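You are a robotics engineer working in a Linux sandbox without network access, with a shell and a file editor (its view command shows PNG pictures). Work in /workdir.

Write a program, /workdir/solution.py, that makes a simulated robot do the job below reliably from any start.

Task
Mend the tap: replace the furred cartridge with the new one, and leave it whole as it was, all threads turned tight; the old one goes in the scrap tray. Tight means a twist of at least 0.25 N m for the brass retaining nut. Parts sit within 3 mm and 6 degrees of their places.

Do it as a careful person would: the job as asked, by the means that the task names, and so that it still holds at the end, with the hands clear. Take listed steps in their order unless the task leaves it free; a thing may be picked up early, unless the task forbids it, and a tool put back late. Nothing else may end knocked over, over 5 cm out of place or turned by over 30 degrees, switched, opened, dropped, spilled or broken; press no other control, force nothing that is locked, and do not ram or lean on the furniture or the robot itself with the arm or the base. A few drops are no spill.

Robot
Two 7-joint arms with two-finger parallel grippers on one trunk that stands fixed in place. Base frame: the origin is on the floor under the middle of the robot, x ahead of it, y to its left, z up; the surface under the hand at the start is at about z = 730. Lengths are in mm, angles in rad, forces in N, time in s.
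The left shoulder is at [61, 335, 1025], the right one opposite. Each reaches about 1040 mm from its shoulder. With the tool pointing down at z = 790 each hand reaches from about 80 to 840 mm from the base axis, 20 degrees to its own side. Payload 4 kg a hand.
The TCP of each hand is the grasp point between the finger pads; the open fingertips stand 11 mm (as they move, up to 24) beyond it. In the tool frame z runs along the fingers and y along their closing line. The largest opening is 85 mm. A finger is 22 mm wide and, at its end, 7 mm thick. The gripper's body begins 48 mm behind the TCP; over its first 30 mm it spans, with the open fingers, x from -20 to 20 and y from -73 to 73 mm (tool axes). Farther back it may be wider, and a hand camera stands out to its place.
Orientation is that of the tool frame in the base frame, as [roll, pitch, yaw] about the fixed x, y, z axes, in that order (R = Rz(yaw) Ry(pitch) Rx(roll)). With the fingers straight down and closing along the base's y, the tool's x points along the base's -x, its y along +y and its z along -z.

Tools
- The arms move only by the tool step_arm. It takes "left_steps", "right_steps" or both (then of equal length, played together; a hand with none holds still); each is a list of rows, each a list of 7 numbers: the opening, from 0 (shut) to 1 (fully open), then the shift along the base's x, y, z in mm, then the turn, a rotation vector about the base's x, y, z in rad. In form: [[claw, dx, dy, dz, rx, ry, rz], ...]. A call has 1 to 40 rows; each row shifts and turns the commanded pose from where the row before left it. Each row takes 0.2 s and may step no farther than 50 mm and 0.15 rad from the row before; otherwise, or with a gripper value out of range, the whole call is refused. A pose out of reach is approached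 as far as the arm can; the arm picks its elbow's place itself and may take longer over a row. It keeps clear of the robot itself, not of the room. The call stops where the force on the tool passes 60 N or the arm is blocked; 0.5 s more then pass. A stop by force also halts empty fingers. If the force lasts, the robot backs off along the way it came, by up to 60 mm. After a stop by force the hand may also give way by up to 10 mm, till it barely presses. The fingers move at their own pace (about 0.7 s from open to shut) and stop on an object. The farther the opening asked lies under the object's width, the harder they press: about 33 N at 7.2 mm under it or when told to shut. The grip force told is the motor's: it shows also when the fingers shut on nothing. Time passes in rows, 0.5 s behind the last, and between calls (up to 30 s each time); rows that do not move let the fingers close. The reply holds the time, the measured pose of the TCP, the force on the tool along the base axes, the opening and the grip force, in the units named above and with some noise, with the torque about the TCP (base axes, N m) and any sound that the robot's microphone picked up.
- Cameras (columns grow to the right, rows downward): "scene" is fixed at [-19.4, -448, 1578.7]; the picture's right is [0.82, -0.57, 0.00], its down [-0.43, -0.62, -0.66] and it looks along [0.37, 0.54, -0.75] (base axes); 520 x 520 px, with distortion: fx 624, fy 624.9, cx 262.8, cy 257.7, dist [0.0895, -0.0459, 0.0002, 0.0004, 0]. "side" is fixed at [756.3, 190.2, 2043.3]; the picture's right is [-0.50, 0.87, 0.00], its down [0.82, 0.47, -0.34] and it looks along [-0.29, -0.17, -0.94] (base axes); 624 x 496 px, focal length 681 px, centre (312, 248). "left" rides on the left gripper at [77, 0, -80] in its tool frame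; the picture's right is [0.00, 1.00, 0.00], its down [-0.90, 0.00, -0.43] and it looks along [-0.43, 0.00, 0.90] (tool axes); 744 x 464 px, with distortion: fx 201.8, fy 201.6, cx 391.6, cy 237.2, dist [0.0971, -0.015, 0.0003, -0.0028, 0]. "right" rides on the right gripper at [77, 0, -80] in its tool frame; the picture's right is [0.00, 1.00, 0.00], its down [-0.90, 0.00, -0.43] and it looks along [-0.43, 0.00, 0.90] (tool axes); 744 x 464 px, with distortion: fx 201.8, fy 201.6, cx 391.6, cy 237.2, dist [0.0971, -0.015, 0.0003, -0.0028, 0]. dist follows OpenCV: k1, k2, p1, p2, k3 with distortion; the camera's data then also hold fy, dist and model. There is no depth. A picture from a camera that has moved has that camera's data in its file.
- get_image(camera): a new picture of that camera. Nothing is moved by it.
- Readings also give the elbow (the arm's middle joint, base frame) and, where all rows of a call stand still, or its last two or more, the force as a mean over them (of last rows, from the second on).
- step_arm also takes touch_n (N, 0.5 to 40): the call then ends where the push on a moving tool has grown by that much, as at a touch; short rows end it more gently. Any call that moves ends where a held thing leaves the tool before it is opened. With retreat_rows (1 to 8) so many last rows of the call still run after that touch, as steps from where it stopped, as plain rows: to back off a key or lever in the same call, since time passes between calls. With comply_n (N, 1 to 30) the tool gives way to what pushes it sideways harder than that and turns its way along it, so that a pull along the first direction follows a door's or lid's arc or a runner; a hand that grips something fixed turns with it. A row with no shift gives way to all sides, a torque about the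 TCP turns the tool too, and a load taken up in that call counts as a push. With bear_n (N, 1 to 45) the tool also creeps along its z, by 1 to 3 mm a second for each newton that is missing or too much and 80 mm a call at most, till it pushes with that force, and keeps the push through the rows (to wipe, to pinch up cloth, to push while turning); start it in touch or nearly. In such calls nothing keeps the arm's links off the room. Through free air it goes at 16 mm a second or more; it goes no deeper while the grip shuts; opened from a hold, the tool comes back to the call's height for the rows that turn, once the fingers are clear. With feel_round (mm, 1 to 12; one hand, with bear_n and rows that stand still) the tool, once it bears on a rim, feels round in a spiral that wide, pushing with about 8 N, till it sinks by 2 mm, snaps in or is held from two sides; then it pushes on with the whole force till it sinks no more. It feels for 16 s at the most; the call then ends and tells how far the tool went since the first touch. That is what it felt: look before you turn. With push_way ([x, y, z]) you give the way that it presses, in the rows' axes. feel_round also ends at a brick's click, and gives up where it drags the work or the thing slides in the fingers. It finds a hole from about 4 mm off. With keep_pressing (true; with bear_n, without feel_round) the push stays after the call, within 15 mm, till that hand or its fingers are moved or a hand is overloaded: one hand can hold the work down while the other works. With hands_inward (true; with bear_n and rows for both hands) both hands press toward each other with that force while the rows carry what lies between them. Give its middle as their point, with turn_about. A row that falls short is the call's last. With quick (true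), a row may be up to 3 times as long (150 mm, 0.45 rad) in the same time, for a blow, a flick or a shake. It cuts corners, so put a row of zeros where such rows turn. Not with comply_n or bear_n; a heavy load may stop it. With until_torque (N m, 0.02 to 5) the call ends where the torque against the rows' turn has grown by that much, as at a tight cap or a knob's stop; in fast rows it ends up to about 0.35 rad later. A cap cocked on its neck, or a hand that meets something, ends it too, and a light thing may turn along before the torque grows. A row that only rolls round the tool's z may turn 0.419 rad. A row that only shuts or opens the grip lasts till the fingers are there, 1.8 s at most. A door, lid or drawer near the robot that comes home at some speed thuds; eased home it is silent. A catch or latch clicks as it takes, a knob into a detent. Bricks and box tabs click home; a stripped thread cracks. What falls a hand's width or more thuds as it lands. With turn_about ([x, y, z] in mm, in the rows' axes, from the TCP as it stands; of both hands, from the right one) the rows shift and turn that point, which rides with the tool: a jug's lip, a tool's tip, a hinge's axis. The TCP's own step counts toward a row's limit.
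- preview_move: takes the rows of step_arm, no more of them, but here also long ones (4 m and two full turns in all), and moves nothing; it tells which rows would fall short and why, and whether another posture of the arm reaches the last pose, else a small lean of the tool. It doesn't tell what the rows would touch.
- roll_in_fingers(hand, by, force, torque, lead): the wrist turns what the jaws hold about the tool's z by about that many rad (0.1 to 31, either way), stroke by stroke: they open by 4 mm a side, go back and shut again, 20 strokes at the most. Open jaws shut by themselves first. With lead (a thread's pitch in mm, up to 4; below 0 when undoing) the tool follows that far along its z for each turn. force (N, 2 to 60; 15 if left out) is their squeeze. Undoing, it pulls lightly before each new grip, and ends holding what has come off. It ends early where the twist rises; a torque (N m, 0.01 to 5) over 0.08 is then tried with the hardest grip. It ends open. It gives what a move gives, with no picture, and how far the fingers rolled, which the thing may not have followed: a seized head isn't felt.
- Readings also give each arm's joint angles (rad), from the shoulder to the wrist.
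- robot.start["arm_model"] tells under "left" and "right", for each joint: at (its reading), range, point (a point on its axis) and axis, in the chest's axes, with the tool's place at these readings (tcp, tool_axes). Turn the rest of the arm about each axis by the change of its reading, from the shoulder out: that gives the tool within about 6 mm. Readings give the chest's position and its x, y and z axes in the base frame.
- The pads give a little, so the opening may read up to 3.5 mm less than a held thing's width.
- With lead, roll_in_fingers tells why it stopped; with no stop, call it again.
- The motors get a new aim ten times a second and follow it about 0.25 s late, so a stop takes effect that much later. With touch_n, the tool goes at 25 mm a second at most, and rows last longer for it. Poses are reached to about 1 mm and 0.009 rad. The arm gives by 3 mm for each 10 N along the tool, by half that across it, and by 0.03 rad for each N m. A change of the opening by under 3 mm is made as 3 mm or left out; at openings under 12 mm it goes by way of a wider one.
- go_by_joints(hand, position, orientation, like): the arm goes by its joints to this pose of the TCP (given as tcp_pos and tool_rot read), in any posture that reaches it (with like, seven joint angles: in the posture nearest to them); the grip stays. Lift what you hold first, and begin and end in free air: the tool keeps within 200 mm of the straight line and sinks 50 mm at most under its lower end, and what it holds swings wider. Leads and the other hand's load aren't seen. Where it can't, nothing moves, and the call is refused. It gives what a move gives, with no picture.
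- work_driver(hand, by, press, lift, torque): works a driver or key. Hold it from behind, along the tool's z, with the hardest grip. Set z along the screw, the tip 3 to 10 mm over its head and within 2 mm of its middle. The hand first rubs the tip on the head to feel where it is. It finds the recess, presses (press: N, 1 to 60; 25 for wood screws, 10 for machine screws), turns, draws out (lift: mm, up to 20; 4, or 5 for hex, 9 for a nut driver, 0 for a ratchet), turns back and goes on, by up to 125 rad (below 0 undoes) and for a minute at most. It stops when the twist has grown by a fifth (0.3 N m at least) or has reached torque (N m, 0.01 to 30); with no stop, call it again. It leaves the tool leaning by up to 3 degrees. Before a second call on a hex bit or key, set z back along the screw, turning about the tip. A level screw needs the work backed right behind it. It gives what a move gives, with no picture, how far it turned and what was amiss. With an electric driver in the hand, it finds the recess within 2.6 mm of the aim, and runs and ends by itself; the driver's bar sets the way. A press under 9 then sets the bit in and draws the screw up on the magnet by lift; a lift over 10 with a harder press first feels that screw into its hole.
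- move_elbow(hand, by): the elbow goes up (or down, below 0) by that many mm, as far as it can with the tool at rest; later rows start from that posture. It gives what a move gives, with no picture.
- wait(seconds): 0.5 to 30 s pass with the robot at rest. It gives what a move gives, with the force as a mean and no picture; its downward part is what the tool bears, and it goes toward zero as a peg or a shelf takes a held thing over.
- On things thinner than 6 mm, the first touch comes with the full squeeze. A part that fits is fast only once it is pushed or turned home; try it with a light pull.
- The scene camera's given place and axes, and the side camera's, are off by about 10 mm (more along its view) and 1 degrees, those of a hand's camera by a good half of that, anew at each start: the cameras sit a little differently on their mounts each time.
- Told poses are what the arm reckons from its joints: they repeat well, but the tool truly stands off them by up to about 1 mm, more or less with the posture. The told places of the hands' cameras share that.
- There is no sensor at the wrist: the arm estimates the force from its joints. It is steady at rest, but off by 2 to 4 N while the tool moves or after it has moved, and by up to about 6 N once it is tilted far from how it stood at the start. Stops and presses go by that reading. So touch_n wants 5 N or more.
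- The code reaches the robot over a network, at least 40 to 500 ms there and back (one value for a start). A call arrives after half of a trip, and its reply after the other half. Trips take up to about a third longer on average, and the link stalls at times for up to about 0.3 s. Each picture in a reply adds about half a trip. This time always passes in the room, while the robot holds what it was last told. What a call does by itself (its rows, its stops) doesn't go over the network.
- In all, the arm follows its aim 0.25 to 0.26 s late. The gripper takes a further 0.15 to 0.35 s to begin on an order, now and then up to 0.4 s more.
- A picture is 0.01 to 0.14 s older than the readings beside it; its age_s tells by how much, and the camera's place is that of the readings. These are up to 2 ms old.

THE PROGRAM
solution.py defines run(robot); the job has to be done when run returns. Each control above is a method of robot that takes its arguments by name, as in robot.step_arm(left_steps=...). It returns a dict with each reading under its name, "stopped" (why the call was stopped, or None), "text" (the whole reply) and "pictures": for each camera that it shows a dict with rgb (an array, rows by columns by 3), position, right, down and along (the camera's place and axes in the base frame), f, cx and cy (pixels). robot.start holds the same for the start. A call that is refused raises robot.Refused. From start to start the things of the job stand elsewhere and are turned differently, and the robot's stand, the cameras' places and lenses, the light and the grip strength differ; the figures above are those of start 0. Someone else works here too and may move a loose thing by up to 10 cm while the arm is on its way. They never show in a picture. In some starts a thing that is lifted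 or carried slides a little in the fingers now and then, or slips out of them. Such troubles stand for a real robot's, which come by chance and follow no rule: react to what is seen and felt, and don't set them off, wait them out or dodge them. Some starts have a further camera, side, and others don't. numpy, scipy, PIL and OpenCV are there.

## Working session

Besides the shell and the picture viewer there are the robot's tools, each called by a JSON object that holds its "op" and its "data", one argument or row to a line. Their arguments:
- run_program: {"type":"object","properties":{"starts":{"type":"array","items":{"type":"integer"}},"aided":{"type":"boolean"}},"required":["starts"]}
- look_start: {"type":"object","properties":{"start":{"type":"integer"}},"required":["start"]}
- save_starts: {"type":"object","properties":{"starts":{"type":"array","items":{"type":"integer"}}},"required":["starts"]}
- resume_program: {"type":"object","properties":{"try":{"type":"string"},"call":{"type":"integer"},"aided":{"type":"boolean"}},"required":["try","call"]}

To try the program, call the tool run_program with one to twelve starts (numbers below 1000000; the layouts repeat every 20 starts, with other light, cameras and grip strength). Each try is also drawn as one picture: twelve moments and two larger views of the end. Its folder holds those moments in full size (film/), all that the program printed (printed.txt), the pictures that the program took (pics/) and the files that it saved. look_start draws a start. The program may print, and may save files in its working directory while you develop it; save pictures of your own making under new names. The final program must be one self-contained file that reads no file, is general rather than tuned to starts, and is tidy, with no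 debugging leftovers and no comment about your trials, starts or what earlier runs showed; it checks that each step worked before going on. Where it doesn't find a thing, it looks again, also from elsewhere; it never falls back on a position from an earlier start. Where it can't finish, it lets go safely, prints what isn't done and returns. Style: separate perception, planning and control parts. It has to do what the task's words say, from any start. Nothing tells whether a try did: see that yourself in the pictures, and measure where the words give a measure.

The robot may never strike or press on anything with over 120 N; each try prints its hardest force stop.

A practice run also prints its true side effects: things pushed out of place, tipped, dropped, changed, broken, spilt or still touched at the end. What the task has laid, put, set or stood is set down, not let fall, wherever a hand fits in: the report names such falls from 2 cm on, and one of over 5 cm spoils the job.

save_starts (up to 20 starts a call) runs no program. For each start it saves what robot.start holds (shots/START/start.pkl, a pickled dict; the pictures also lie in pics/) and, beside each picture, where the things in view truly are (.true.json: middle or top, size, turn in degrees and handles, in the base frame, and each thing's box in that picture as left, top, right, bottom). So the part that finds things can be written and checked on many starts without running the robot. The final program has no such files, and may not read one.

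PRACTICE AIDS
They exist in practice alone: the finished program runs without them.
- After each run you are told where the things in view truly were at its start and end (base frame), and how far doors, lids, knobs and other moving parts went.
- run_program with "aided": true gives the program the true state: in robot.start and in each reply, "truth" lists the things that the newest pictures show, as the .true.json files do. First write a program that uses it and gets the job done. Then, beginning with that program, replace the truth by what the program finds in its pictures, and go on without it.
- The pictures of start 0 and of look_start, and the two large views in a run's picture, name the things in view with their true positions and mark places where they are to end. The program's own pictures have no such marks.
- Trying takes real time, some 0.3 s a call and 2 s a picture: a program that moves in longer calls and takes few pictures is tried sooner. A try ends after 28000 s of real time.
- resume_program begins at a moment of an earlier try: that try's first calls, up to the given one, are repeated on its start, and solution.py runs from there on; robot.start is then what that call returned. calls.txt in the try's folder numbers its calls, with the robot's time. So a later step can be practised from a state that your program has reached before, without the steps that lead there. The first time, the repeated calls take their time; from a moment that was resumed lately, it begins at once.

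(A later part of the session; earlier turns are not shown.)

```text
truly, at the start (base frame, mm): new cartridge middle [456.0, 155.0, 747.0], turned 159.0 degrees; chrome dome cover middle [531.0, -70.0, 845.0], turned -90.0 degrees; chrome tap lever middle [500.0, -70.0, 881.0], turned -90.0 degrees; scrap tray top [391.0, -339.0, 734.0], turned -77.0 degrees; scrap tray middle [391.0, -339.0, 744.0], turned -77.0 degrees; spares board middle [468.0, 264.0, 734.0], turned -111.0 degrees; mixer tap body middle [515.0, -70.0, 783.0], turned -90.0 degrees; mixer tap leaflet middle [827.0, 27.0, 863.0], turned -74.0 degrees
truly, at the end (base frame, mm): new cartridge middle [530.0, -74.0, 841.0], turned 156.0 degrees; black pressure ring middle [531.0, -73.0, 843.0], turned -92.0 degrees; brass retaining nut middle [530.0, -73.0, 838.0], turned 29.0 degrees; chrome dome cover middle [530.0, -73.0, 845.0], turned -90.0 degrees; chrome tap lever middle [499.0, -73.0, 881.0], turned -91.0 degrees; furred cartridge middle [392.0, -339.0, 773.0], turned -90.0 degrees; scrap tray top [391.0, -339.0, 734.0], turned -77.0 degrees; scrap tray middle [391.0, -339.0, 744.0], turned -77.0 degrees; spares board middle [468.0, 264.0, 734.0], turned -111.0 degrees
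3.9] F [-1.1, 0.2, 1.8] Tz 0.17 op 34.6 [ 0.5  0.7  0.1  1.4 -0.1  1.  -0.4] stopped in row 10 (right hand): the force on the tool changed by as mu
       black pressure ring [530.0, -73.0, 843.0] -91.0 0
       black pressure ring [530.0, -73.0, 843.0] -91.0 0
brass retaining nut
  err [0.3 0.6]
  touch t=321 [529.9, -72.3, 858.0] F [0.5, 0.4, 2.1] Tz 0.12 op 50.2 [-0.1  1.  -1.2  1.4  1.   1.3  1.4] stopped in row 14 (right hand): the force on the tool changed by as mu
       brass retaining nut [530.0, -73.0, 843.0] 35.0 0
  turn t=326 [530.3, -73.1, 857.1] F [-0.9, 0.1, 2.9] Tz 0.02 op 50.2 [ 1.1  0.9  1.1  1.5 -0.9  1.2 -1.4] 
  turn t=338 [530.4, -72.3, 855.9] F [3.5, 2.8, 2.1] Tz 0.08 op 49.5 [ 1.1  0.9  1.1  1.5 -0.9  1.3 -1.4] 
  turn t=350 [530.5, -72.1, 854.6] F [-0.3, 1.0, 3.6] Tz -0.03 op 48.8 [ 1.1  0.9  1.1  1.5 -0.9  1.3 -1.4] 
  turn t=362 [530.3, -72.3, 853.6] F [2.1, 0.6, 1.6] Tz 0.21 op 49.5 [ 1.1  0.9  1.1  1.5 -0.9  1.2 -1.4] 
  turn t=372 [530.4, -72.2, 853.1] F [1.9, 1.9, 0.7] Tz 0.19 op 49.2 [ 0.6  0.7  0.2  1.5 -0.2  0.9  0.1] stopped in row 7 (right hand): the torque grew by the amount asked; th
   tz 0.31 34.0   tz -0.12 32.0   tz 0.16 31.0   tz 0.56 29.0
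       brass retaining nut [530.0, -73.0, 838.0] 29.0 0
red limiter ring
  err [-0.5  0.1]
  touch t=393 [529.8, -73.0, 877.0] F [0.0, -0.4, 2.6] Tz 0.25 op 31.7 [ 0.5  0.7  0.   1.4 -0.   1.  -0.5] stopped in row 6 (right hand): the force on the tool changed by as muc
       red limiter ring [530.0, -73.0, 855.0] -91.0 0
       red limiter ring [530.0, -73.0, 855.0] -91.0 0
chrome dome cover
  err [ 0.5 -0.1]
  touch t=411 [530.2, -72.6, 861.3] F [0.1, 0.4, 2.2] Tz 0.3 op 58.1 [ 0.5  0.7  0.   1.4 -0.   1.  -0.5] stopped in row 16 (right hand): the force on the tool changed by as mu
       chrome dome cover [531.0, -73.0, 846.0] -89.0 0
15.3@890.5 18.8@890.3       heard snap put chrome dome cover
23.2@890.5 
       chrome dome cover [530.0, -73.0, 845.0] -90.0 0
       chrome dome cover [530.0, -73.0, 845.0] -90.0 0
chrome tap lever
  err [-0.1  0.6]
  touch t=438 [530.5, -72.7, 894.8] F [0.3, 0.4, 2.7] Tz 0.23 op 38.0 [ 0.5  0.7  0.   1.4 -0.   1.1 -0.5] stopped in row 7 (right hand): the force on the tool changed by as muc
       chrome tap lever [499.0, -73.0, 882.0] -91.0 0
17.1@916.5 22.0@916.4 26.4@916.4 31.6@916.2       heard snap put chrome tap lever
34.7@915.3 
       chrome tap lever [499.0, -73.0, 881.0] -91.0 0
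       chrome tap lever [499.0, -73.0, 881.0] -91.0 0

start 36: the program ran to its end; ended at 356 s after 217 calls; force stops 0; side effects: none; picture: runs/019_start36/film.png
truly, at the start (base frame, mm): new cartridge middle [309.0, 184.0, 747.0], turned 67.0 degrees; chrome dome cover middle [431.0, -70.0, 845.0], turned -90.0 degrees; chrome tap lever middle [400.0, -70.0, 881.0], turned -90.0 degrees; scrap tray top [390.0, -322.0, 734.0], turned -110.0 degrees; mixer tap body middle [415.0, -70.0, 783.0], turned -90.0 degrees; spares board middle [422.0, 165.0, 734.0], turned -111.0 degrees; scrap tray middle [390.0, -322.0, 744.0], turned -110.0 degrees; mixer tap leaflet middle [696.0, -198.0, 863.0], turned -79.0 degrees
truly, at the end (base frame, mm): 
op 22.1 [ 0.9  0.4  0.4  1.6 -0.2  1.1 -0.4] 
  !!SLID furred cartridge [  0.8   0.3 112.4] [  39.7 -252.2  -29.1] {'name': 'furred cartridge', 'centre': [431.0, -70.0, 841.0], 'size': [35.0, 35.0, 79.0], 'yaw': -90.0, 'tilt': 0, 'foot_top_z': [802.0, 881.0]} take furred cartridge
    t=314 [390.8, -322.0, 810.5] F [0.8, 0.6, 0.3] Tz 0.03 op 22.1 [ 0.3  0.5  0.4  2.2 -0.4  0.5  0.4] 
  !!SLID furred cartridge [  39.7 -252.2  -29.1] [  39.2 -252.2  -41.7] {'name': 'furred cartridge', 'centre': [431.0, -70.0, 841.0], 'size': [35.0, 35.0, 79.0], 'yaw': -90.0, 'tilt': 0, 'foot_top_z': [802.0, 881.0]} take furred cartridge
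    t=317 [391.1, -322.1, 799.4] F [-0.3, 1.3, 2.0] Tz 0.13 op 22.1 [ 0.3  0.5  0.4  2.2 -0.4  0.5  0.4] stopped in row 6 (right hand): the force on the tool changed by as muc
       furred cartridge [431.0, -70.0, 841.0] -90.0 0
  !!SLID new cartridge [-0.5 -0.3 25.9] [-1.000e-01  1.000e-01  1.828e+02] {'name': 'new cartridge', 'centre': [414.0, 287.0, 769.0], 'size': [35.0, 35.0, 79.0], 'yaw': -178.0, 'tilt': 0, 'foot_top_z': [730.0, 809.0]} fetch new cartridge
    t=336 [414.1, 286.8, 951.8] F [1.1, 1.5, -1.7] Tz 0.16 op 22.1 [-0.1  0.2 -0.3  1.9  0.1  1.  -0.2] 
  !!SLID new cartridge [-1.000e-01  1.000e-01  1.828e+02] [ -16.1 -355.1  185.3] {'name': 'new cartridge', 'centre': [414.0, 287.0, 769.0], 'size': [35.0, 35.0, 79.0], 'yaw': -178.0, 'tilt': 0, 'foot_top_z': [730.0, 809.0]} fetch new cartridge
    t=340 [430.8, -68.2, 954.1] F [0.9, 1.7, -2.1] Tz 0.2 op 22.1 [ 0.6  0.7 -0.3  1.3  0.2  1.3 -1. ] 
  !!SLID new cartridge [ -16.1 -355.1  185.3] [ -16.  -358.4  146.3] {'name': 'new cartridge', 'centre': [414.0, 287.0, 769.0], 'size': [35.0, 35.0, 79.0], 'yaw': -178.0, 'tilt': 0, 'foot_top_z': [730.0, 809.0]} put new cartridge
    t=343 [430.7, -71.5, 915.1] F [0.8, 0.9, -0.8] Tz 0.05 op 22.1 [ 0.6  0.7 -0.3  1.3  0.2  1.2 -1. ] 
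  !!SLID new cartridge [ -16.  -358.4  146.3] [ -15.5 -357.7  137.7] {'name': 'new cartridge', 'centre': [414.0, 287.0, 769.0], 'size': [35.0, 35.0, 79.0], 'yaw': -178.0, 'tilt': 0, 'foot_top_z': [730.0, 809.0]} put new cartridge
    t=344 [430.2, -70.9, 906.1] F [1.6, 1.8, -1.0] Tz -0.05 op 22.1 [ 0.6  0.7 -0.3  1.3  0.2  1.1 -1. ] 
  in t=349 [431.1, -71.1, 867.0] F [0.4, 1.2, 0.0] Tz 0.27 op 22.1 [ 0.6  0.8 -0.3  1.4  0.3  1.  -1. ] stopped in row 15 (left hand): the force on the tool changed by as muc
       new cartridge [414.0, 287.0, 769.0] -178.0 0
black pressure ring
FAILED RuntimeError('not upright')

start 21: the program ran to its end; ended at 433 s after 323 calls; force stops 0; side effects: none; picture: runs/019_start21/film.png
truly, at the start (base frame, mm): new cartridge middle [552.0, 160.0, 769.0], turned -35.0 degrees; chrome dome cover middle [581.0, -70.0, 845.0], turned -90.0 degrees; chrome tap lever middle [550.0, -70.0, 881.0], turned -90.0 degrees; scrap tray top [530.0, -333.0, 734.0], turned -127.0 degrees; mixer tap body middle [565.0, -70.0, 783.0], turned -90.0 degrees; scrap tray middle [530.0, -333.0, 744.0], turned -127.0 degrees; spares board middle [592.0, 263.0, 734.0], turned -128.0 degrees
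truly, at the end (base frame, mm): new cartridge middle [581.0, -72.0, 841.0], turned -34.0 degrees; red limiter ring middle [581.0, -73.0, 855.0], turned -91.0 degrees; brass retaining nut middle [581.0, -72.0, 838.0], turned 24.0 degrees; chrome dome cover middle [581.0, -72.0, 845.0], turned -91.0 degrees; chrome tap lever middle [549.0, -72.0, 881.0], turned -90.0 degrees; furred cartridge middle [529.0, -334.0, 773.0], turned -91.0 degrees; scrap tray top [530.0, -333.0, 734.0], turned -127.0 degrees; scrap tray middle [530.0, -333.0, 744.0], turned -127.0 degrees; spares board middle [592.0, 263.0, 734.0], turned -128.0 degrees
, -71.6, 868.1] F [-0.7, 1.0, 1.7] Tz -0.01 op 33.2 [ 0.3  0.8 -0.3  1.2  0.2  1.1 -0.6] stopped in row 10 (right hand): the force on the tool changed by as mu
       black pressure ring [582.0, -72.0, 843.0] -108.0 0
       black pressure ring [582.0, -72.0, 843.0] -108.0 0
brass retaining nut
  err [ 0.2 -0.1]
  touch t=291 [579.9, -71.1, 857.2] F [-2.6, 2.9, 1.6] Tz 0.22 op 50.0 [ 0.   1.1 -1.   1.2  0.9  1.3  1.6] stopped in row 15 (right hand): the force on the tool changed by as mu
       brass retaining nut [581.0, -72.0, 843.0] 37.0 0
  turn t=296 [580.3, -72.2, 855.9] F [-2.7, 0.2, 2.2] Tz 0.02 op 50.0 [ 1.   1.   1.1  1.3 -0.9  1.4 -1.5] 
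  turn t=308 [580.5, -71.4, 854.9] F [-8.6, -1.4, 2.2] Tz 0.13 op 49.1 [ 1.   1.   1.2  1.3 -0.9  1.4 -1.5] 
  turn t=321 [580.1, -71.2, 853.8] F [-5.0, 0.2, 3.2] Tz 0.06 op 49.1 [ 0.9  1.   1.1  1.3 -0.9  1.3 -1.5] 
  turn t=334 [580.2, -70.7, 852.7] F [-3.8, 0.0, 2.3] Tz 0.17 op 50.0 [ 0.9  1.   1.   1.3 -0.9  1.3 -1.5] 
  turn t=345 [581.5, -71.0, 852.5] F [-0.5, 3.1, 3.0] Tz -0.41 op 49.1 [ 0.6  0.8  0.2  1.3 -0.2  1.1 -0.1] stopped in row 7 (right hand): the torque grew by the amount asked; th
   tz 0.44 27.0   tz 0.71 27.0   tz 0.7 25.0   tz 0.96 24.0
       brass retaining nut [581.0, -72.0, 838.0] 24.0 0
red limiter ring
  err [-0.4 -0.2]
  touch t=371 [580.5, -72.4, 876.9] F [-0.3, 2.3, 2.3] Tz 0.07 op 31.6 [ 0.6  0.8  0.3  1.2 -0.2  1.1 -0.3] stopped in row 6 (right hand): the force on the tool changed by as muc
       red limiter ring [581.0, -73.0, 855.0] -91.0 0
       red limiter ring [581.0, -73.0, 855.0] -91.0 0
chrome dome cover
  err [ 0.2 -0.2]
  touch t=392 [580.5, -71.5, 861.2] F [-1.5, 1.5, 2.2] Tz 0.18 op 58.0 [ 0.6  0.8  0.3  1.3 -0.2  1.1 -0.3] stopped in row 16 (right hand): the force on the tool changed by as mu
       chrome dome cover [581.0, -72.0, 846.0] -90.0 0
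15.2@890.6       heard snap put chrome dome cover
18.7@889.8 
       chrome dome cover [581.0, -72.0, 845.0] -91.0 0
       chrome dome cover [581.0, -72.0, 845.0] -91.0 0
chrome tap lever
  err [-0.4  0.3]
  touch t=418 [580.2, -71.9, 894.8] F [-1.4, 3.3, 1.8] Tz 0.08 op 37.9 [ 0.6  0.8  0.2  1.2 -0.2  1.2 -0.3] stopped in row 7 (right hand): the force on the tool changed by as muc
       chrome tap lever [550.0, -72.0, 882.0] -91.0 0
17.1@916.6 21.9@916.6 26.3@916.5       heard snap put chrome tap lever
29.5@915.7 
       chrome tap lever [549.0, -72.0, 881.0] -90.0 0
       chrome tap lever [549.0, -72.0, 881.0] -90.0 0

start 24: the program ran to its end; ended at 451 s after 296 calls; force stops 1, the hardest at 66 N; side effects: mt lever on the floor; mt body was pushed out of place; picture: runs/019_start24/film.png
truly, at the start (base frame, mm): new cartridge middle [465.0, 299.0, 769.0], turned 154.0 degrees; chrome dome cover middle [631.0, -70.0, 845.0], turned -90.0 degrees; chrome tap lever middle [600.0, -70.0, 881.0], turned -90.0 degrees; scrap tray top [513.0, -376.0, 734.0], turned -56.0 degrees; scrap tray middle [513.0, -376.0, 744.0], turned -56.0 degrees; mixer tap body middle [615.0, -70.0, 783.0], turned -90.0 degrees; spares board middle [543.0, 158.0, 734.0], turned -80.0 degrees
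truly, at the end (base frame, mm): new cartridge middle [589.0, -130.0, 769.0], turned 149.0 degrees; black pressure ring middle [620.0, -227.0, 806.0], turned -81.0 degrees; red limiter ring middle [620.0, -227.0, 855.0], turned -91.0 degrees; brass retaining nut middle [620.0, -227.0, 838.0], turned 33.0 degrees; chrome dome cover middle [620.0, -227.0, 845.0], turned -90.0 degrees; chrome tap lever middle [362.0, -282.0, 11.0], turned 54.0 degrees; furred cartridge middle [514.0, -376.0, 773.0], turned -90.0 degrees; scrap tray top [513.0, -376.0, 734.0], turned -56.0 degrees; mixer tap body middle [604.0, -227.0, 783.0], turned -91.0 degrees; scrap tray middle [513.0, -376.0, 744.0], turned -56.0 degrees; mixer tap leaflet middle [887.0, -118.0, 863.0], turned -93.0 degrees; spares board middle [543.0, 158.0, 734.0], turned -80.0 degrees
 is at the shoulder); short by 35.0 mm and 0.0 rad)']
  in t=277 [588.5, -128.2, 903.4] F [1.2, 0.6, 0.5] Tz -0.08 op 22.0 [ 0.8  1.1  0.4  0.4 -0.4  1.6 -0.6] 
      heard thud put new cartridge
   REACH ['left hand out of reach, approached as far as the arm can: row 3 (row 3: joint 4 at its end (1 is at the shoulder); short by 10.0 mm and 0.0 rad)']
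       new cartridge [589.0, -130.0, 769.0] 149.0 0
black pressure ring
  err [ 0.4 -0.3]
  touch t=306 [620.3, -227.2, 858.2] F [-0.7, 0.5, -2.1] Tz 0.15 op 34.9 [ 0.2  0.8  0.1  1.3 -0.1  1.1 -0.1] 
       black pressure ring [621.0, -227.0, 838.0] -90.0 0
       black pressure ring [620.0, -227.0, 806.0] -81.0 0
brass retaining nut
  err [0.1 0. ]
  touch t=334 [619.6, -226.9, 857.3] F [-1.1, 0.0, -1.2] Tz 0.04 op 49.3 [-0.3  1.  -1.   1.3  0.8  1.3  1.6] stopped in row 15 (right hand): the force on the tool changed by as mu
       brass retaining nut [620.0, -227.0, 843.0] 32.0 0
  turn t=340 [620.0, -227.8, 856.4] F [-1.7, -3.0, 2.8] Tz -0.04 op 49.3 [ 0.7  1.   1.   1.3 -0.8  1.3 -1.5] 
  turn t=353 [620.0, -227.7, 855.2] F [-0.9, -4.5, 1.9] Tz 0.0 op 50.0 [ 0.7  1.   1.   1.3 -0.8  1.3 -1.5] 
  turn t=366 [619.5, -228.3, 854.1] F [-2.2, -2.6, 1.1] Tz 0.07 op 50.0 [ 0.7  1.   1.   1.3 -0.8  1.3 -1.5] 
  turn t=379 [620.2, -227.6, 853.7] F [-1.6, -3.0, 1.5] Tz 0.03 op 49.3 [ 0.7  1.   1.   1.3 -0.8  1.3 -1.5] 
  turn t=391 [620.1, -227.5, 852.7] F [-0.4, 0.4, 0.1] Tz -0.36 op 50.0 [ 0.3  0.8  0.1  1.3 -0.1  1.1  0.1] stopped in row 7 (right hand): the torque grew by the amount asked; th
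   tz 0.32 38.0   tz 0.24 36.0   tz 0.32 34.0   tz 0.21 33.0
       brass retaining nut [620.0, -227.0, 838.0] 33.0 0
red limiter ring
  err [ 0.1 -0.2]
  touch t=417 [620.0, -227.1, 876.6] F [-0.3, -0.2, -1.4] Tz 0.04 op 31.7 [ 0.3  0.8  0.3  1.3 -0.2  1.1 -0. ] stopped in row 6 (right hand): the force on the tool changed by as muc
       red limiter ring [620.0, -227.0, 855.0] -91.0 0
       red limiter ring [620.0, -227.0, 855.0] -91.0 0
chrome dome cover
  err [-0.2  0.3]
  touch t=440 [619.3, -227.2, 862.0] F [-0.4, -0.3, -0.1] Tz -0.04 op 58.0 [ 0.3  0.8  0.2  1.3 -0.2  1.1 -0.1] stopped in row 16 (right hand): the force on the tool changed by as mu
       chrome dome cover [620.0, -227.0, 846.0] -90.0 0
      heard snap put chrome dome cover
10.4@889.3 
       chrome dome cover [620.0, -227.0, 845.0] -90.0 0
       chrome dome cover [620.0, -227.0, 845.0] -90.0 0
chrome tap lever
FAILED RuntimeError('not upright')

start 29: the program ran to its end; ended at 452 s after 318 calls; force stops 0; side effects: none; picture: runs/019_start29/film.png
truly, at the start (base frame, mm): new cartridge middle [373.0, 126.0, 769.0], turned -105.0 degrees; chrome dome cover middle [531.0, -120.0, 845.0], turned -90.0 degrees; chrome tap lever middle [500.0, -120.0, 881.0], turned -90.0 degrees; scrap tray top [549.0, -430.0, 734.0], turned -100.0 degrees; spares board middle [513.0, 153.0, 734.0], turned -68.0 degrees; mixer tap leaflet middle [778.0, -19.0, 863.0], turned -93.0 degrees; mixer tap body middle [515.0, -120.0, 783.0], turned -90.0 degrees
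truly, at the end (base frame, mm): new cartridge middle [532.0, -120.0, 841.0], turned -105.0 degrees; black pressure ring middle [531.0, -120.0, 843.0], turned -90.0 degrees; red limiter ring middle [531.0, -120.0, 855.0], turned -90.0 degrees; brass retaining nut middle [531.0, -120.0, 838.0], turned 22.0 degrees; chrome dome cover middle [531.0, -120.0, 845.0], turned -90.0 degrees; chrome tap lever middle [500.0, -120.0, 881.0], turned -90.0 degrees; furred cartridge middle [550.0, -431.0, 773.0], turned -90.0 degrees; scrap tray top [549.0, -430.0, 734.0], turned -100.0 degrees; scrap tray middle [549.0, -430.0, 744.0], turned -100.0 degrees; spares board middle [513.0, 153.0, 734.0], turned -68.0 degrees; mixer tap body middle [515.0, -120.0, 783.0], turned -90.0 degrees
]
  touch t=304 [531.1, -120.1, 858.0] F [-0.1, -1.1, -0.1] Tz 0.01 op 50.0 [-0.2  1.  -1.2  1.5  1.   1.3  1.4] stopped in row 14 (right hand): the force on the tool changed by as mu
       brass retaining nut [531.0, -120.0, 843.0] 34.0 0
  turn t=309 [531.1, -120.2, 856.8] F [-1.0, -2.4, 2.2] Tz 0.19 op 50.0 [ 1.   0.9  1.1  1.6 -0.8  1.2 -1.4] 
  turn t=321 [531.0, -120.4, 855.9] F [-0.4, -1.8, 1.7] Tz 0.16 op 49.2 [ 1.   0.9  1.1  1.6 -0.9  1.2 -1.4] 
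  turn t=333 [531.1, -120.6, 854.6] F [0.3, -3.9, 1.1] Tz 0.02 op 49.2 [ 1.   1.   1.2  1.6 -0.9  1.3 -1.4] 
  turn t=348 [531.2, -120.0, 853.2] F [-1.4, -1.4, 1.7] Tz 0.12 op 50.0 [ 1.   0.9  1.1  1.6 -0.9  1.2 -1.4] 
  turn t=360 [530.7, -120.0, 852.8] F [-1.4, -1.8, 0.4] Tz -0.18 op 49.2 [ 0.6  0.7  0.3  1.5 -0.2  0.9 -0.1] stopped in row 7 (right hand): the torque grew by the amount asked; th
   tz 0.59 23.0   tz 0.84 22.0   tz 0.38 22.0   tz 0.74 22.0
       brass retaining nut [531.0, -120.0, 838.0] 22.0 0
red limiter ring
  err [-0.4  0.1]
  touch t=386 [531.6, -119.9, 876.9] F [0.6, 0.1, 0.4] Tz 0.12 op 31.6 [ 0.5  0.6  0.1  1.5 -0.1  1.  -0.4] stopped in row 6 (right hand): the force on the tool changed by as muc
       red limiter ring [531.0, -120.0, 855.0] -90.0 0
       red limiter ring [531.0, -120.0, 855.0] -90.0 0
chrome dome cover
  err [-0.5 -0.1]
  touch t=408 [530.9, -120.0, 861.8] F [1.1, -1.4, 0.0] Tz 0.03 op 58.0 [ 0.5  0.7  0.1  1.5 -0.1  0.9 -0.4] stopped in row 16 (right hand): the force on the tool changed by as mu
       chrome dome cover [531.0, -120.0, 846.0] -90.0 0
14.1@890.4 17.6@890.2       heard snap put chrome dome cover
22.6@889.8 
   STOP t=418 [531.3, -119.4, 899.0] F [-0.2, 0.1, -1.1] Tz -0.05 op 28.4 [ 0.5  0.6  0.1  1.5 -0.1  1.  -0.4] stopped in row 3 (right hand): the held thing left the tool; the comma
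stopped in row 3 (right hand): the held thing left the tool; the commanded pose is now the measured one
       chrome dome cover [531.0, -120.0, 845.0] -90.0 0
       chrome dome cover [531.0, -120.0, 845.0] -90.0 0
chrome tap lever
  err [-0.2  0.1]
  touch t=435 [531.3, -119.9, 895.1] F [0.3, -0.7, -1.4] Tz -0.01 op 38.0 [ 0.5  0.6  0.1  1.5 -0.   1.  -0.4] stopped in row 7 (right hand): the force on the tool changed by as muc
       chrome tap lever [500.0, -120.0, 882.0] -90.0 0
16.4@916.4 21.4@916.2       heard snap put chrome tap lever
22.7@915.0 
       chrome tap lever [500.0, -120.0, 881.0] -90.0 0
       chrome tap lever [500.0, -120.0, 881.0] -90.0 0

start 30: the program ran to its end; ended at 197 s after 135 calls; force stops 0; side effects: mt nut is still touched; picture: runs/019_start30/film.png
truly, at the start (base frame, mm): new cartridge middle [417.0, 271.0, 777.0], turned 142.0 degrees; chrome dome cover middle [581.0, -20.0, 845.0], turned -90.0 degrees; chrome tap lever middle [550.0, -20.0, 881.0], turned -90.0 degrees; scrap tray top [609.0, -295.0, 734.0], turned -89.0 degrees; spares board middle [478.0, 246.0, 734.0], turned -69.0 degrees; mixer tap body middle [565.0, -20.0, 783.0], turned -90.0 degrees; scrap tray middle [609.0, -295.0, 744.0], turned -89.0 degrees
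truly, at the end (base frame, mm): new cartridge middle [417.0, 271.0, 777.0], turned 142.0 degrees; red limiter ring middle [401.0, -90.0, 734.0], turned -90.0 degrees; brass retaining nut middle [580.0, -22.0, 843.0], turned 29.0 degrees; chrome dome cover middle [481.0, 110.0, 752.0], turned -91.0 degrees; chrome tap lever middle [469.0, -161.0, 743.0], turned -90.0 degrees; furred cartridge middle [580.0, -22.0, 841.0], turned -90.0 degrees; scrap tray top [609.0, -295.0, 734.0], turned -89.0 degrees; mixer tap body middle [565.0, -22.0, 783.0], turned -90.0 degrees; mixer tap leaflet middle [862.0, -96.0, 863.0], turned -82.0 degrees; scrap tray middle [609.0, -295.0, 744.0], turned -89.0 degrees; spares board middle [478.0, 246.0, 734.0], turned -69.0 degrees
chrome tap lever
-2.6 -6.9 -9.9 -14.3 -16.8       heard pop take chrome tap lever
-2.3 
       chrome tap lever [469.0, -161.0, 743.0] -90.0 0
chrome dome cover
-1.2 -4.1 -8.6       heard pop take chrome dome cover
-0.3 
       chrome dome cover [481.0, 110.0, 752.0] -91.0 0
red limiter ring
       red limiter ring [401.0, -90.0, 734.0] -90.0 0
brass retaining nut
  undone t=182 [580.1, -21.7, 858.2] F [-3.6, 2.2, 2.4] Tz -0.2 op 50.0 [ 0.1  1.1 -1.   1.1  0.9  1.4  1.6] 
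       brass retaining nut [581.0, -22.0, 843.0] 35.0 1
   STOP t=184 [582.3, -22.7, 916.1] F [-0.3, 1.3, 0.5] Tz -0.22 op 26.5 [ 0.1  1.  -1.   1.   0.8  1.5  1.7] stopped in row 4 (right hand): the held thing left the tool; the comma
stopped in row 4 (right hand): the held thing left the tool; the commanded pose is now the measured one
  !!SLID brass retaining nut [-0.9  0.2 15.2] [ 2.7 -0.7 73.1] {'name': 'brass retaining nut', 'centre': [580.0, -22.0, 843.0], 'size': [50.0, 50.0, 25.0], 'yaw': 29.0, 'tilt': 0, 'foot_top_z': [830.0, 855.0]} take brass retaining nut
    t=184 [582.3, -22.7, 916.1] F [-0.3, 1.3, 0.5] Tz -0.22 op 26.5 [ 0.1  1.  -1.   1.   0.8  1.5  1.7] stopped in row 4 (right hand): the held thing left the tool; the comma
  !!SLID brass retaining nut [ 2.7 -0.7 73.1] [-2.4 -0.3 73.8] {'name': 'brass retaining nut', 'centre': [580.0, -22.0, 843.0], 'size': [50.0, 50.0, 25.0], 'yaw': 29.0, 'tilt': 0, 'foot_top_z': [830.0, 855.0]} take brass retaining nut
    t=189 [582.5, -22.2, 916.8] F [-0.1, 0.1, 1.5] Tz -0.35 op 0.0 [ 0.3  0.9 -0.5  1.   0.4  1.3 -0.8] 
LOST brass retaining nut 0.0
       brass retaining nut [580.0, -22.0, 843.0] 29.0 0
       brass retaining nut [580.0, -22.0, 843.0] 29.0 0
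black pressure ring
FAILED KeyError('black pressure ring')

start 32: the program ran to its end; ended at 481 s after 309 calls; force stops 1, the hardest at 86 N; side effects: mt body was pushed out of place; picture: runs/019_start32/film.png
truly, at the start (base frame, mm): new cartridge middle [667.0, 298.0, 769.0], turned 144.0 degrees; chrome dome cover middle [631.0, 30.0, 845.0], turned -90.0 degrees; chrome tap lever middle [600.0, 30.0, 881.0], turned -90.0 degrees; scrap tray top [542.0, -301.0, 734.0], turned -91.0 degrees; spares board middle [479.0, 292.0, 734.0], turned -87.0 degrees; mixer tap body middle [615.0, 30.0, 783.0], turned -90.0 degrees; scrap tray middle [542.0, -301.0, 744.0], turned -91.0 degrees
truly, at the end (base frame, mm): new cartridge middle [548.0, -216.0, 747.0], turned -92.0 degrees; black pressure ring middle [621.0, -125.0, 806.0], turned -91.0 degrees; red limiter ring middle [622.0, -125.0, 855.0], turned -91.0 degrees; brass retaining nut middle [622.0, -126.0, 838.0], turned 33.0 degrees; chrome dome cover middle [622.0, -126.0, 845.0], turned -92.0 degrees; chrome tap lever middle [422.0, -97.0, 739.0], turned -29.0 degrees; furred cartridge middle [542.0, -303.0, 773.0], turned -92.0 degrees; scrap tray top [541.0, -306.0, 734.0], turned -91.0 degrees; mixer tap body middle [606.0, -125.0, 783.0], turned -92.0 degrees; scrap tray middle [541.0, -306.0, 744.0], turned -91.0 degrees; spares board middle [479.0, 292.0, 734.0], turned -87.0 degrees
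] 33.0 0
  turn t=354 [621.8, -125.2, 856.8] F [-3.0, -0.5, 4.4] Tz 0.01 op 49.6 [ 0.8  1.   1.   1.2 -0.8  1.3 -1.6] 
  turn t=367 [621.7, -126.0, 856.1] F [-0.3, -2.1, 2.0] Tz 0.01 op 49.3 [ 0.8  1.   1.1  1.2 -0.9  1.4 -1.6] 
  turn t=379 [621.5, -125.5, 855.2] F [-0.4, -0.8, 3.4] Tz 0.05 op 50.0 [ 0.8  1.   1.   1.2 -0.8  1.3 -1.6] 
  turn t=392 [621.9, -125.5, 853.6] F [-0.8, -0.5, 1.3] Tz 0.08 op 50.0 [ 0.8  1.   1.   1.2 -0.8  1.3 -1.6] 
  turn t=404 [622.0, -125.4, 853.5] F [-0.2, 1.4, 1.5] Tz -0.22 op 50.0 [ 0.4  0.8  0.2  1.2 -0.2  1.1  0.1] stopped in row 7 (right hand): the torque grew by the amount asked; th
   tz 0.43 38.0   tz 0.42 37.0   tz 0.32 35.0   tz 0.4 33.0
       brass retaining nut [622.0, -126.0, 838.0] 33.0 0
red limiter ring
  err [ 0.5 -0.1]
  touch t=433 [622.5, -125.1, 876.8] F [0.1, 0.5, 1.1] Tz 0.07 op 31.6 [ 0.5  0.8  0.3  1.2 -0.3  1.2 -0.2] stopped in row 7 (right hand): the force on the tool changed by as muc
       red limiter ring [622.0, -125.0, 855.0] -91.0 0
       red limiter ring [622.0, -125.0, 855.0] -91.0 0
chrome dome cover
  err [0.2 0.1]
  touch t=457 [621.9, -125.6, 860.9] F [-0.1, 0.6, 1.4] Tz 0.07 op 58.1 [ 0.5  0.9  0.3  1.2 -0.3  1.1 -0.2] stopped in row 16 (right hand): the force on the tool changed by as mu
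       chrome dome cover [622.0, -126.0, 846.0] -92.0 0
      heard snap put chrome dome cover
15.5@889.3 
       chrome dome cover [622.0, -126.0, 845.0] -92.0 0
       chrome dome cover [622.0, -126.0, 845.0] -92.0 0
chrome tap lever
  !!MOVED late chrome tap lever [440.73085693 -69.40602718] [440.73085693 -69.40602718] [441.73085693 -59.40602718]
   STOP t=477 [438.8, -73.5, 835.8] F [0.1, 0.5, 0.6] Tz 0.04 op 13.9 [ 0.8  0.6  0.3  1.8 -0.2  0.8 -0.4] stopped in row 3 (right hand): the held thing left the tool; the comma
stopped in row 3 (right hand): the held thing left the tool; the commanded pose is now the measured one
  !!SLID chrome tap lever [-15.8  26.8  31.2] [-17.   24.3  96.6] {'name': 'chrome tap lever', 'centre': [422.0, -97.0, 739.0], 'size': [38.0, 101.0, 26.0], 'yaw': -29.0, 'tilt': 16, 'foot_top_z': [713.0, 765.0]} fetch chrome tap lever
    t=477 [438.8, -73.5, 835.8] F [0.1, 0.5, 0.6] Tz 0.04 op 13.9 [ 0.8  0.6  0.3  1.8 -0.2  0.8 -0.4] stopped in row 3 (right hand): the held thing left the tool; the comma
LOST chrome tap lever 13.9
       chrome tap lever [422.0, -97.0, 739.0] -29.0 16
       chrome tap lever [422.0, -97.0, 739.0] -29.0 16
FAILED RuntimeError('not upright')

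start 33: the program ran to its end; ended at 456 s after 320 calls; force stops 0; side effects: none; picture: runs/019_start33/film.png
truly, at the start (base frame, mm): new cartridge middle [534.0, 270.0, 769.0], turned 174.0 degrees; chrome dome cover middle [481.0, -120.0, 845.0], turned -90.0 degrees; chrome tap lever middle [450.0, -120.0, 881.0], turned -90.0 degrees; scrap tray top [439.0, -395.0, 734.0], turned -100.0 degrees; mixer tap body middle [465.0, -120.0, 783.0], turned -90.0 degrees; spares board middle [410.0, 215.0, 734.0], turned -57.0 degrees; scrap tray middle [439.0, -395.0, 744.0], turned -100.0 degrees
truly, at the end (base frame, mm): new cartridge middle [481.0, -120.0, 841.0], turned 174.0 degrees; black pressure ring middle [480.0, -120.0, 843.0], turned -79.0 degrees; brass retaining nut middle [481.0, -120.0, 838.0], turned 23.0 degrees; chrome dome cover middle [481.0, -120.0, 845.0], turned -90.0 degrees; chrome tap lever middle [449.0, -121.0, 881.0], turned -89.0 degrees; furred cartridge middle [440.0, -396.0, 773.0], turned -91.0 degrees; scrap tray top [439.0, -395.0, 734.0], turned -100.0 degrees; scrap tray middle [439.0, -395.0, 744.0], turned -100.0 degrees; spares board middle [410.0, 215.0, 734.0], turned -57.0 degrees; mixer tap body middle [465.0, -120.0, 783.0], turned -90.0 degrees
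ouch t=312 [480.5, -120.1, 858.3] F [0.1, -2.4, 0.6] Tz 0.16 op 50.0 [-0.2  1.  -1.2  1.7  1.   1.2  1.3] stopped in row 14 (right hand): the force on the tool changed by as mu
       brass retaining nut [481.0, -120.0, 843.0] 36.0 0
  turn t=318 [480.8, -120.6, 856.8] F [-2.9, -5.5, 2.3] Tz 0.2 op 50.0 [ 1.2  0.9  1.3  1.7 -0.9  1.2 -1.3] 
  turn t=330 [480.8, -120.6, 855.7] F [-3.5, -5.6, 2.2] Tz 0.1 op 49.2 [ 1.1  0.9  1.2  1.7 -0.9  1.2 -1.3] 
  turn t=344 [480.5, -120.8, 854.9] F [-3.3, -3.3, 2.1] Tz 0.08 op 49.2 [ 1.1  0.9  1.2  1.7 -0.9  1.2 -1.3] 
  turn t=356 [480.9, -120.8, 853.9] F [-2.8, -3.3, 0.4] Tz 0.16 op 49.5 [ 1.1  0.9  1.2  1.8 -0.9  1.2 -1.3] 
  turn t=366 [481.9, -120.0, 853.5] F [-0.3, -0.4, 0.1] Tz -0.44 op 48.8 [ 0.6  0.6  0.3  1.7 -0.2  0.8 -0. ] stopped in row 7 (right hand): the torque grew by the amount asked; th
   tz -0.14 25.0   tz 0.93 25.0   tz 1.09 24.0   tz 1.17 23.0
       brass retaining nut [481.0, -120.0, 838.0] 23.0 0
red limiter ring
  err [-0.2  0.1]
  touch t=391 [480.8, -120.1, 876.7] F [-1.4, -2.9, 2.2] Tz 0.26 op 31.5 [ 0.4  0.6 -0.1  1.7  0.1  0.9 -0.5] stopped in row 6 (right hand): the force on the tool changed by as muc
       red limiter ring [481.0, -120.0, 855.0] -90.0 0
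       red limiter ring [481.0, -120.0, 855.0] -90.0 0
chrome dome cover
  err [0. 0.]
  touch t=412 [480.8, -119.8, 862.2] F [-0.5, -2.2, 1.7] Tz 0.21 op 58.0 [ 0.4  0.6 -0.1  1.7  0.1  0.9 -0.5] stopped in row 16 (right hand): the force on the tool changed by as mu
       chrome dome cover [481.0, -120.0, 846.0] -89.0 0
15.4@890.2 19.1@889.9       heard snap put chrome dome cover
24.7@889.6 
   STOP t=422 [481.1, -120.7, 906.2] F [0.5, -1.7, -1.2] Tz -0.12 op 25.2 [ 0.4  0.5 -0.1  1.6  0.1  1.  -0.5] stopped in row 3 (right hand): the held thing left the tool; the comma
stopped in row 3 (right hand): the held thing left the tool; the commanded pose is now the measured one
       chrome dome cover [481.0, -120.0, 845.0] -90.0 0
       chrome dome cover [481.0, -120.0, 845.0] -90.0 0
chrome tap lever
  err [0.2 0.4]
  touch t=439 [480.8, -120.3, 895.0] F [-0.3, -2.5, 0.5] Tz 0.21 op 38.0 [ 0.4  0.5 -0.1  1.7  0.   1.  -0.5] stopped in row 7 (right hand): the force on the tool changed by as muc
       chrome tap lever [450.0, -120.0, 882.0] -90.0 0
17.1@916.4 22.6@916.3 28.1@916.3       heard snap put chrome tap lever
32.6@915.0 
       chrome tap lever [449.0, -121.0, 881.0] -89.0 0
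       chrome tap lever [449.0, -121.0, 881.0] -89.0 0

start 37: the program ran to its end; ended at 498 s after 299 calls; force stops 2, the hardest at 80 N; side effects: mt body was pushed out of place; picture: runs/019_start37/film.png
truly, at the start (base frame, mm): new cartridge middle [560.0, 363.0, 777.0], turned 6.0 degrees; chrome dome cover middle [581.0, 80.0, 845.0], turned -90.0 degrees; chrome tap lever middle [550.0, 80.0, 881.0], turned -90.0 degrees; scrap tray top [485.0, -227.0, 734.0], turned -114.0 degrees; scrap tray middle [485.0, -227.0, 744.0], turned -114.0 degrees; mixer tap body middle [565.0, 80.0, 783.0], turned -90.0 degrees
truly, at the end (base frame, mm): new cartridge middle [570.0, -71.0, 841.0], turned 5.0 degrees; black pressure ring middle [570.0, -71.0, 843.0], turned -93.0 degrees; red limiter ring middle [571.0, -71.0, 855.0], turned -35.0 degrees; chrome dome cover middle [570.0, -71.0, 845.0], turned -90.0 degrees; chrome tap lever middle [407.0, -118.0, 741.0], turned 108.0 degrees; furred cartridge middle [484.0, -227.0, 773.0], turned -90.0 degrees; scrap tray top [485.0, -227.0, 734.0], turned -114.0 degrees; mixer tap body middle [554.0, -71.0, 783.0], turned -91.0 degrees; scrap tray middle [485.0, -227.0, 744.0], turned -114.0 degrees; mixer tap leaflet middle [845.0, -7.0, 863.0], turned -97.0 degrees; spares board middle [592.0, 386.0, 734.0], turned -67.0 degrees
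y as muc
       new cartridge [571.0, -72.0, 841.0] 6.0 0
black pressure ring
  err [-0.4  0.2]
  touch t=336 [571.4, -71.3, 885.8] F [0.2, 1.0, -0.4] Tz 0.32 op 34.7 [ 0.4  0.8 -0.1  1.3  0.   1.1 -0.5] stopped in row 5 (right hand): the force on the tool changed by as muc
       black pressure ring [572.0, -71.0, 865.0] -91.0 0
       black pressure ring [571.0, -72.0, 843.0] -92.0 0
brass retaining nut
  err [0.  0.3]
  touch t=366 [571.6, -72.4, 858.0] F [0.9, -1.8, 2.0] Tz 0.13 op 49.9 [ 0.   1.  -1.1  1.3  0.9  1.3  1.5] stopped in row 14 (right hand): the force on the tool changed by as mu
       brass retaining nut [570.0, -72.0, 843.0] 35.0 0
  turn t=373 [571.0, -71.3, 856.3] F [-1.4, -2.4, 2.1] Tz 0.11 op 49.9 [ 1.   1.   1.1  1.3 -0.9  1.4 -1.5] 
  turn t=386 [571.1, -72.6, 856.1] F [0.1, -4.2, 2.7] Tz 0.03 op 49.3 [ 1.   1.   1.1  1.3 -0.9  1.3 -1.5] 
  turn t=400 [570.7, -72.4, 854.6] F [-1.6, -4.1, 1.7] Tz 0.08 op 49.3 [ 0.9  1.   1.   1.3 -0.8  1.3 -1.5] 
  turn t=413 [570.8, -72.1, 853.8] F [-0.6, -4.4, 3.0] Tz 0.05 op 49.9 [ 0.9  1.   1.   1.3 -0.8  1.3 -1.5] 
  turn t=425 [572.0, -71.4, 853.6] F [0.9, -0.9, 0.5] Tz -0.48 op 49.3 [ 0.6  0.8  0.2  1.3 -0.2  1.1 -0.2] stopped in row 8 (right hand): the torque grew by the amount asked; th
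   tz 1.05 21.0   tz 0.99 21.0   tz 1.18 21.0   tz 1.34 19.0
       brass retaining nut [570.0, -71.0, 838.0] 19.0 0
red limiter ring
  err [-0.4  0.3]
  touch t=456 [569.6, -70.9, 875.9] F [-0.1, 0.2, 0.4] Tz 0.21 op 30.4 [ 0.6  0.8  0.3  1.3 -0.2  1.1 -0.3] stopped in row 7 (right hand): the force on the tool changed by as muc
       red limiter ring [570.0, -71.0, 855.0] -35.0 0
       red limiter ring [571.0, -71.0, 855.0] -35.0 0
chrome dome cover
  err [ 0.3 -0.4]
  touch t=483 [569.9, -70.9, 861.6] F [1.0, -0.4, 1.7] Tz 0.1 op 57.9 [ 0.6  0.8  0.3  1.3 -0.2  1.1 -0.3] stopped in row 16 (right hand): the force on the tool changed by as mu
       chrome dome cover [570.0, -71.0, 846.0] -90.0 0
13.8@891.9 16.8@891.6       heard snap put chrome dome cover
22.2@891.1 
   STOP t=494 [570.1, -72.0, 907.8] F [0.6, 0.0, -0.3] Tz 0.12 op 26.9 [ 0.6  0.7  0.3  1.2 -0.2  1.2 -0.3] stopped in row 3 (right hand): the held thing left the tool; the comma
stopped in row 3 (right hand): the held thing left the tool; the commanded pose is now the measured one
       chrome dome cover [570.0, -71.0, 845.0] -90.0 0
       chrome dome cover [570.0, -71.0, 845.0] -90.0 0
chrome tap lever
FAILED RuntimeError('not upright')
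```

```bash
cd /workdir; for s in 24 32 37; do echo "=== $s"; grep -n "STOP\|MOVED\|REACH\|LOST\|thud" runs/019_start$s/printed.txt | cut -c1-190 | head -7; done; echo === 36; grep -n "STOP\|MOVED\|REACH\|LOST\|thud\|SLID" runs/019_start36/printed.txt | cut -c1-250 | head -6;  for s in 20 23 25 35 21 29 33; do echo "=== $s"; grep -n "MOVED\|REACH\|LOST\|thud\|SLID" runs/019_start$s/printed.txt | sed 's/{.name.*centre/ /; s/.size.*yaw/yaw/' | cut -c1-210 | head -12; done
```

```text
=== 24
3:   STOP t=85 [629.9, -72.6, 894.3] F [0.9, -0.8, -5.0] Tz 0.05 op 38.2 [ 0.5  0.9  0.3  0.9 -0.3  1.4 -0.3] stopped in row 2 (right hand): the arm was blocked; the commanded pose
5:  !!MOVED chrome dome cover [629.0, -73.0, 845.0] [621.0, -227.0, 845.0] take chrome tap lever 87.5
6:  !!MOVED mixer tap body [613.0, -73.0, 783.0] [605.0, -227.0, 783.0] take chrome tap lever 87.5
8:   STOP t=88 [623.0, -227.8, 888.5] F [-1.9, 0.4, 2.9] Tz 0.01 op 38.2 [ 0.3  0.8  0.3  1.3 -0.2  1.1 -0. ] stopped in row 7 (right hand): the force on the tool passed its limit 
17:  !!MOVED chrome tap lever [589.0, -227.0, 881.0] [323.0, -133.0, 246.0] take chrome dome cover 105.2
19:  !!MOVED chrome tap lever [323.0, -133.0, 246.0] [341.0, -240.0, 129.0] pic lifted off chrome dome cover None
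20:  !!MOVED chrome tap lever [341.0, -240.0, 129.0] [362.0, -282.0, 11.0] take chrome dome cover 107.8
=== 32
3:   STOP t=88 [630.4, 27.8, 894.6] F [0.9, 0.5, -5.2] Tz 0.01 op 38.1 [ 0.6  1.1  0.4  0.6 -0.3  1.6 -0.5] stopped in row 2 (right hand): the arm was blocked; the commanded pose
5:  !!MOVED chrome dome cover [630.0, 28.0, 845.0] [622.0, -125.0, 845.0] take chrome tap lever 90.1
6:  !!MOVED mixer tap body [614.0, 28.0, 783.0] [606.0, -125.0, 783.0] take chrome tap lever 90.1
8:   STOP t=90 [623.8, -125.4, 888.5] F [-7.2, 0.9, 5.4] Tz 0.09 op 38.1 [ 0.5  0.8  0.4  1.2 -0.3  1.2 -0.2] stopped in row 7 (right hand): the force on the tool passed its limit 
15:-1.8 -4.8   !!MOVED chrome tap lever [591.0, -124.0, 881.0] [587.0, -124.0, 871.0] take chrome dome cover 105.5
18:  !!MOVED chrome tap lever [587.0, -124.0, 871.0] [425.0, -100.0, 740.0] take chrome dome cover 106.5
19:  !!MOVED chrome tap lever [425.0, -100.0, 740.0] [428.0, -98.0, 743.0] pic ontap gripped chrome dome cover None
=== 37
3:   STOP t=96 [580.3, 77.5, 894.6] F [0.8, -1.0, -3.6] Tz 0.29 op 38.1 [ 0.7  1.   0.3  0.7 -0.3  1.5 -0.6] stopped in row 2 (right hand): the arm was blocked; the commanded pose
5:  !!MOVED chrome dome cover [579.0, 78.0, 845.0] [571.0, -72.0, 845.0] take chrome tap lever 98.6
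6:  !!MOVED mixer tap body [564.0, 78.0, 783.0] [555.0, -71.0, 783.0] take chrome tap lever 98.6
8:   STOP t=99 [572.2, -71.8, 890.5] F [-1.5, -0.2, 1.3] Tz 0.09 op 38.1 [ 0.6  0.7  0.3  1.3 -0.2  1.1 -0.3] stopped in row 7 (right hand): the force on the tool passed its limit 
13:   STOP t=104 [575.7, -72.0, 845.1] F [-2.6, -1.9, 6.0] Tz 0.09 op 60.0 [ 0.6  0.8  0.3  1.4 -0.2  1.  -0.3] stopped in row 2 (right hand): the force on the tool passed its limit 
19:  !!MOVED chrome tap lever [539.0, -72.0, 881.0] [407.0, -118.0, 741.0] take chrome dome cover 120.6
23:      heard thud take red limiter ring
=== 36
5:  !!SLID new cartridge [-18.9  -0.5   8. ] [-19.4   0.2  28.2] {'name': 'new cartridge', 'centre': [414.0, 309.0, 752.0], 'size': [35.0, 35.0, 79.0], 'yaw': -7.0, 'tilt': 91, 'foot_top_z': [731.0, 773.0]} stand new cartridge
7:  !!SLID new cartridge [-19.4   0.2  28.2] [-14.2   1.9  41.4] {'name': 'new cartridge', 'centre': [416.0, 303.0, 747.0], 'size': [35.0, 35.0, 79.0], 'yaw': -7.0, 'tilt': 90, 'foot_top_z': [726.0, 768.0]} stand new cartridge
38:      heard thud take black pressure ring
39:   STOP t=295 [441.3, -277.9, 913.1] F [2.1, 1.7, -1.2] Tz -0.13 op 0.0 [ 0.5  0.4  0.5  1.9 -0.2  0.9  0.1] stopped in row 5 (right hand): the held thing left the tool; the comma
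41:  !!SLID black pressure ring [ 0.  -0.3 21.5] [-40.5 -90.6 178. ] {'name': 'black pressure ring', 'centre': [400.0, -186.0, 736.0], 'size': [35.0, 33.0, 8.0], 'yaw': 72.0, 'tilt': 178, 'foot_top_z': [731.0, 740.0]} take black pressure ring
43:LOST black pressure ring 0.0
=== 20
19:-4.4 -12.1 -17.1 -22.5 -23.5 -23.9   !!MOVED chrome dome cover [432.0, -21.0, 849.0] [434.0, -21.0, 845.0] take chrome tap lever 114.5
20:  !!MOVED mixer tap body [417.0, -21.0, 787.0] [418.0, -21.0, 783.0] take chrome tap lever 114.5
=== 23
14:  !!SLID new cartridge [-10.6  -0.3   0.3] [ -4.    2.3 104.3]  ': [496.0, 292.0, 748.0], yaw': -171.0, 'tilt': 90, 'foot_top_z': [723.0, 772.0]} stand new cartridge
18:  !!SLID new cartridge [ -4.    2.3 104.3] [-37.9   2.7  63.5]  ': [496.0, 292.0, 748.0], yaw': -171.0, 'tilt': 90, 'foot_top_z': [723.0, 772.0]} stand new cartridge
20:  !!SLID new cartridge [-37.9   2.7  63.5] [-48.7   2.6  50.8]  ': [496.0, 292.0, 748.0], yaw': -171.0, 'tilt': 90, 'foot_top_z': [723.0, 772.0]} stand new cartridge
39:  !!SLID brass retaining nut [-1.5 -0.7 16.3] [-1.5  1.  15.4]  ': [420.0, 79.0, 743.0], yaw': -117.0, 'tilt': 0, 'foot_top_z': [730.0, 755.0]} take brass retaining nut
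60:  !!SLID new cartridge [-10.6   0.3  -1.1] [-7.2  0.1  3.7]  ': [521.0, 335.0, 774.0], yaw': 145.0, 'tilt': 0, 'foot_top_z': [735.0, 814.0]} stand new cartridge
74:  !!SLID brass retaining nut [-0.5  1.1 14.5] [-0.3 -1.  14.7]  ': [580.0, -24.0, 900.0], yaw': 33.0, 'tilt': 1, 'foot_top_z': [887.0, 912.0]} put brass retaining nut
=== 25
11:  !!SLID new cartridge [-10.8  -0.2  -0.8] [-9.1  1.2 -0.5]  ': [556.0, 193.0, 833.0], yaw': 62.0, 'tilt': 10, 'foot_top_z': [791.0, 876.0]} stand new cartridge
47:  !!SLID brass retaining nut [ 0.7  0.9 14.8] [ 2.  -0.8 14.2]  ': [529.0, -70.0, 901.0], yaw': 29.0, 'tilt': 0, 'foot_top_z': [888.0, 913.0]} put brass retaining nut
=== 35
14:  !!SLID new cartridge [-11.2  -0.7  -0.3] [-12.3   1.   -0.4]  ': [393.0, 100.0, 770.0], yaw': 156.0, 'tilt': 0, 'foot_top_z': [730.0, 809.0]} stand new cartridge
23:  !!MOVED furred cartridge [531.0, -70.0, 841.0] [530.0, -73.0, 841.0] pic lifted off chrome tap lever None
=== 21
23:  !!SLID black pressure ring [ 0.5  0.7 21. ] [ 0.3 -0.2 23.2]  ': [361.0, -191.0, 890.0], yaw': -108.0, 'tilt': 0, 'foot_top_z': [886.0, 894.0]} fetch black pressure ring
25:  !!SLID black pressure ring [ 0.3 -0.2 23.2] [ 0.4  0.6 25.1]  ': [582.0, -73.0, 888.0], yaw': -108.0, 'tilt': 0, 'foot_top_z': [884.0, 892.0]} fetch black pressure ring
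=== 29
=== 33
```

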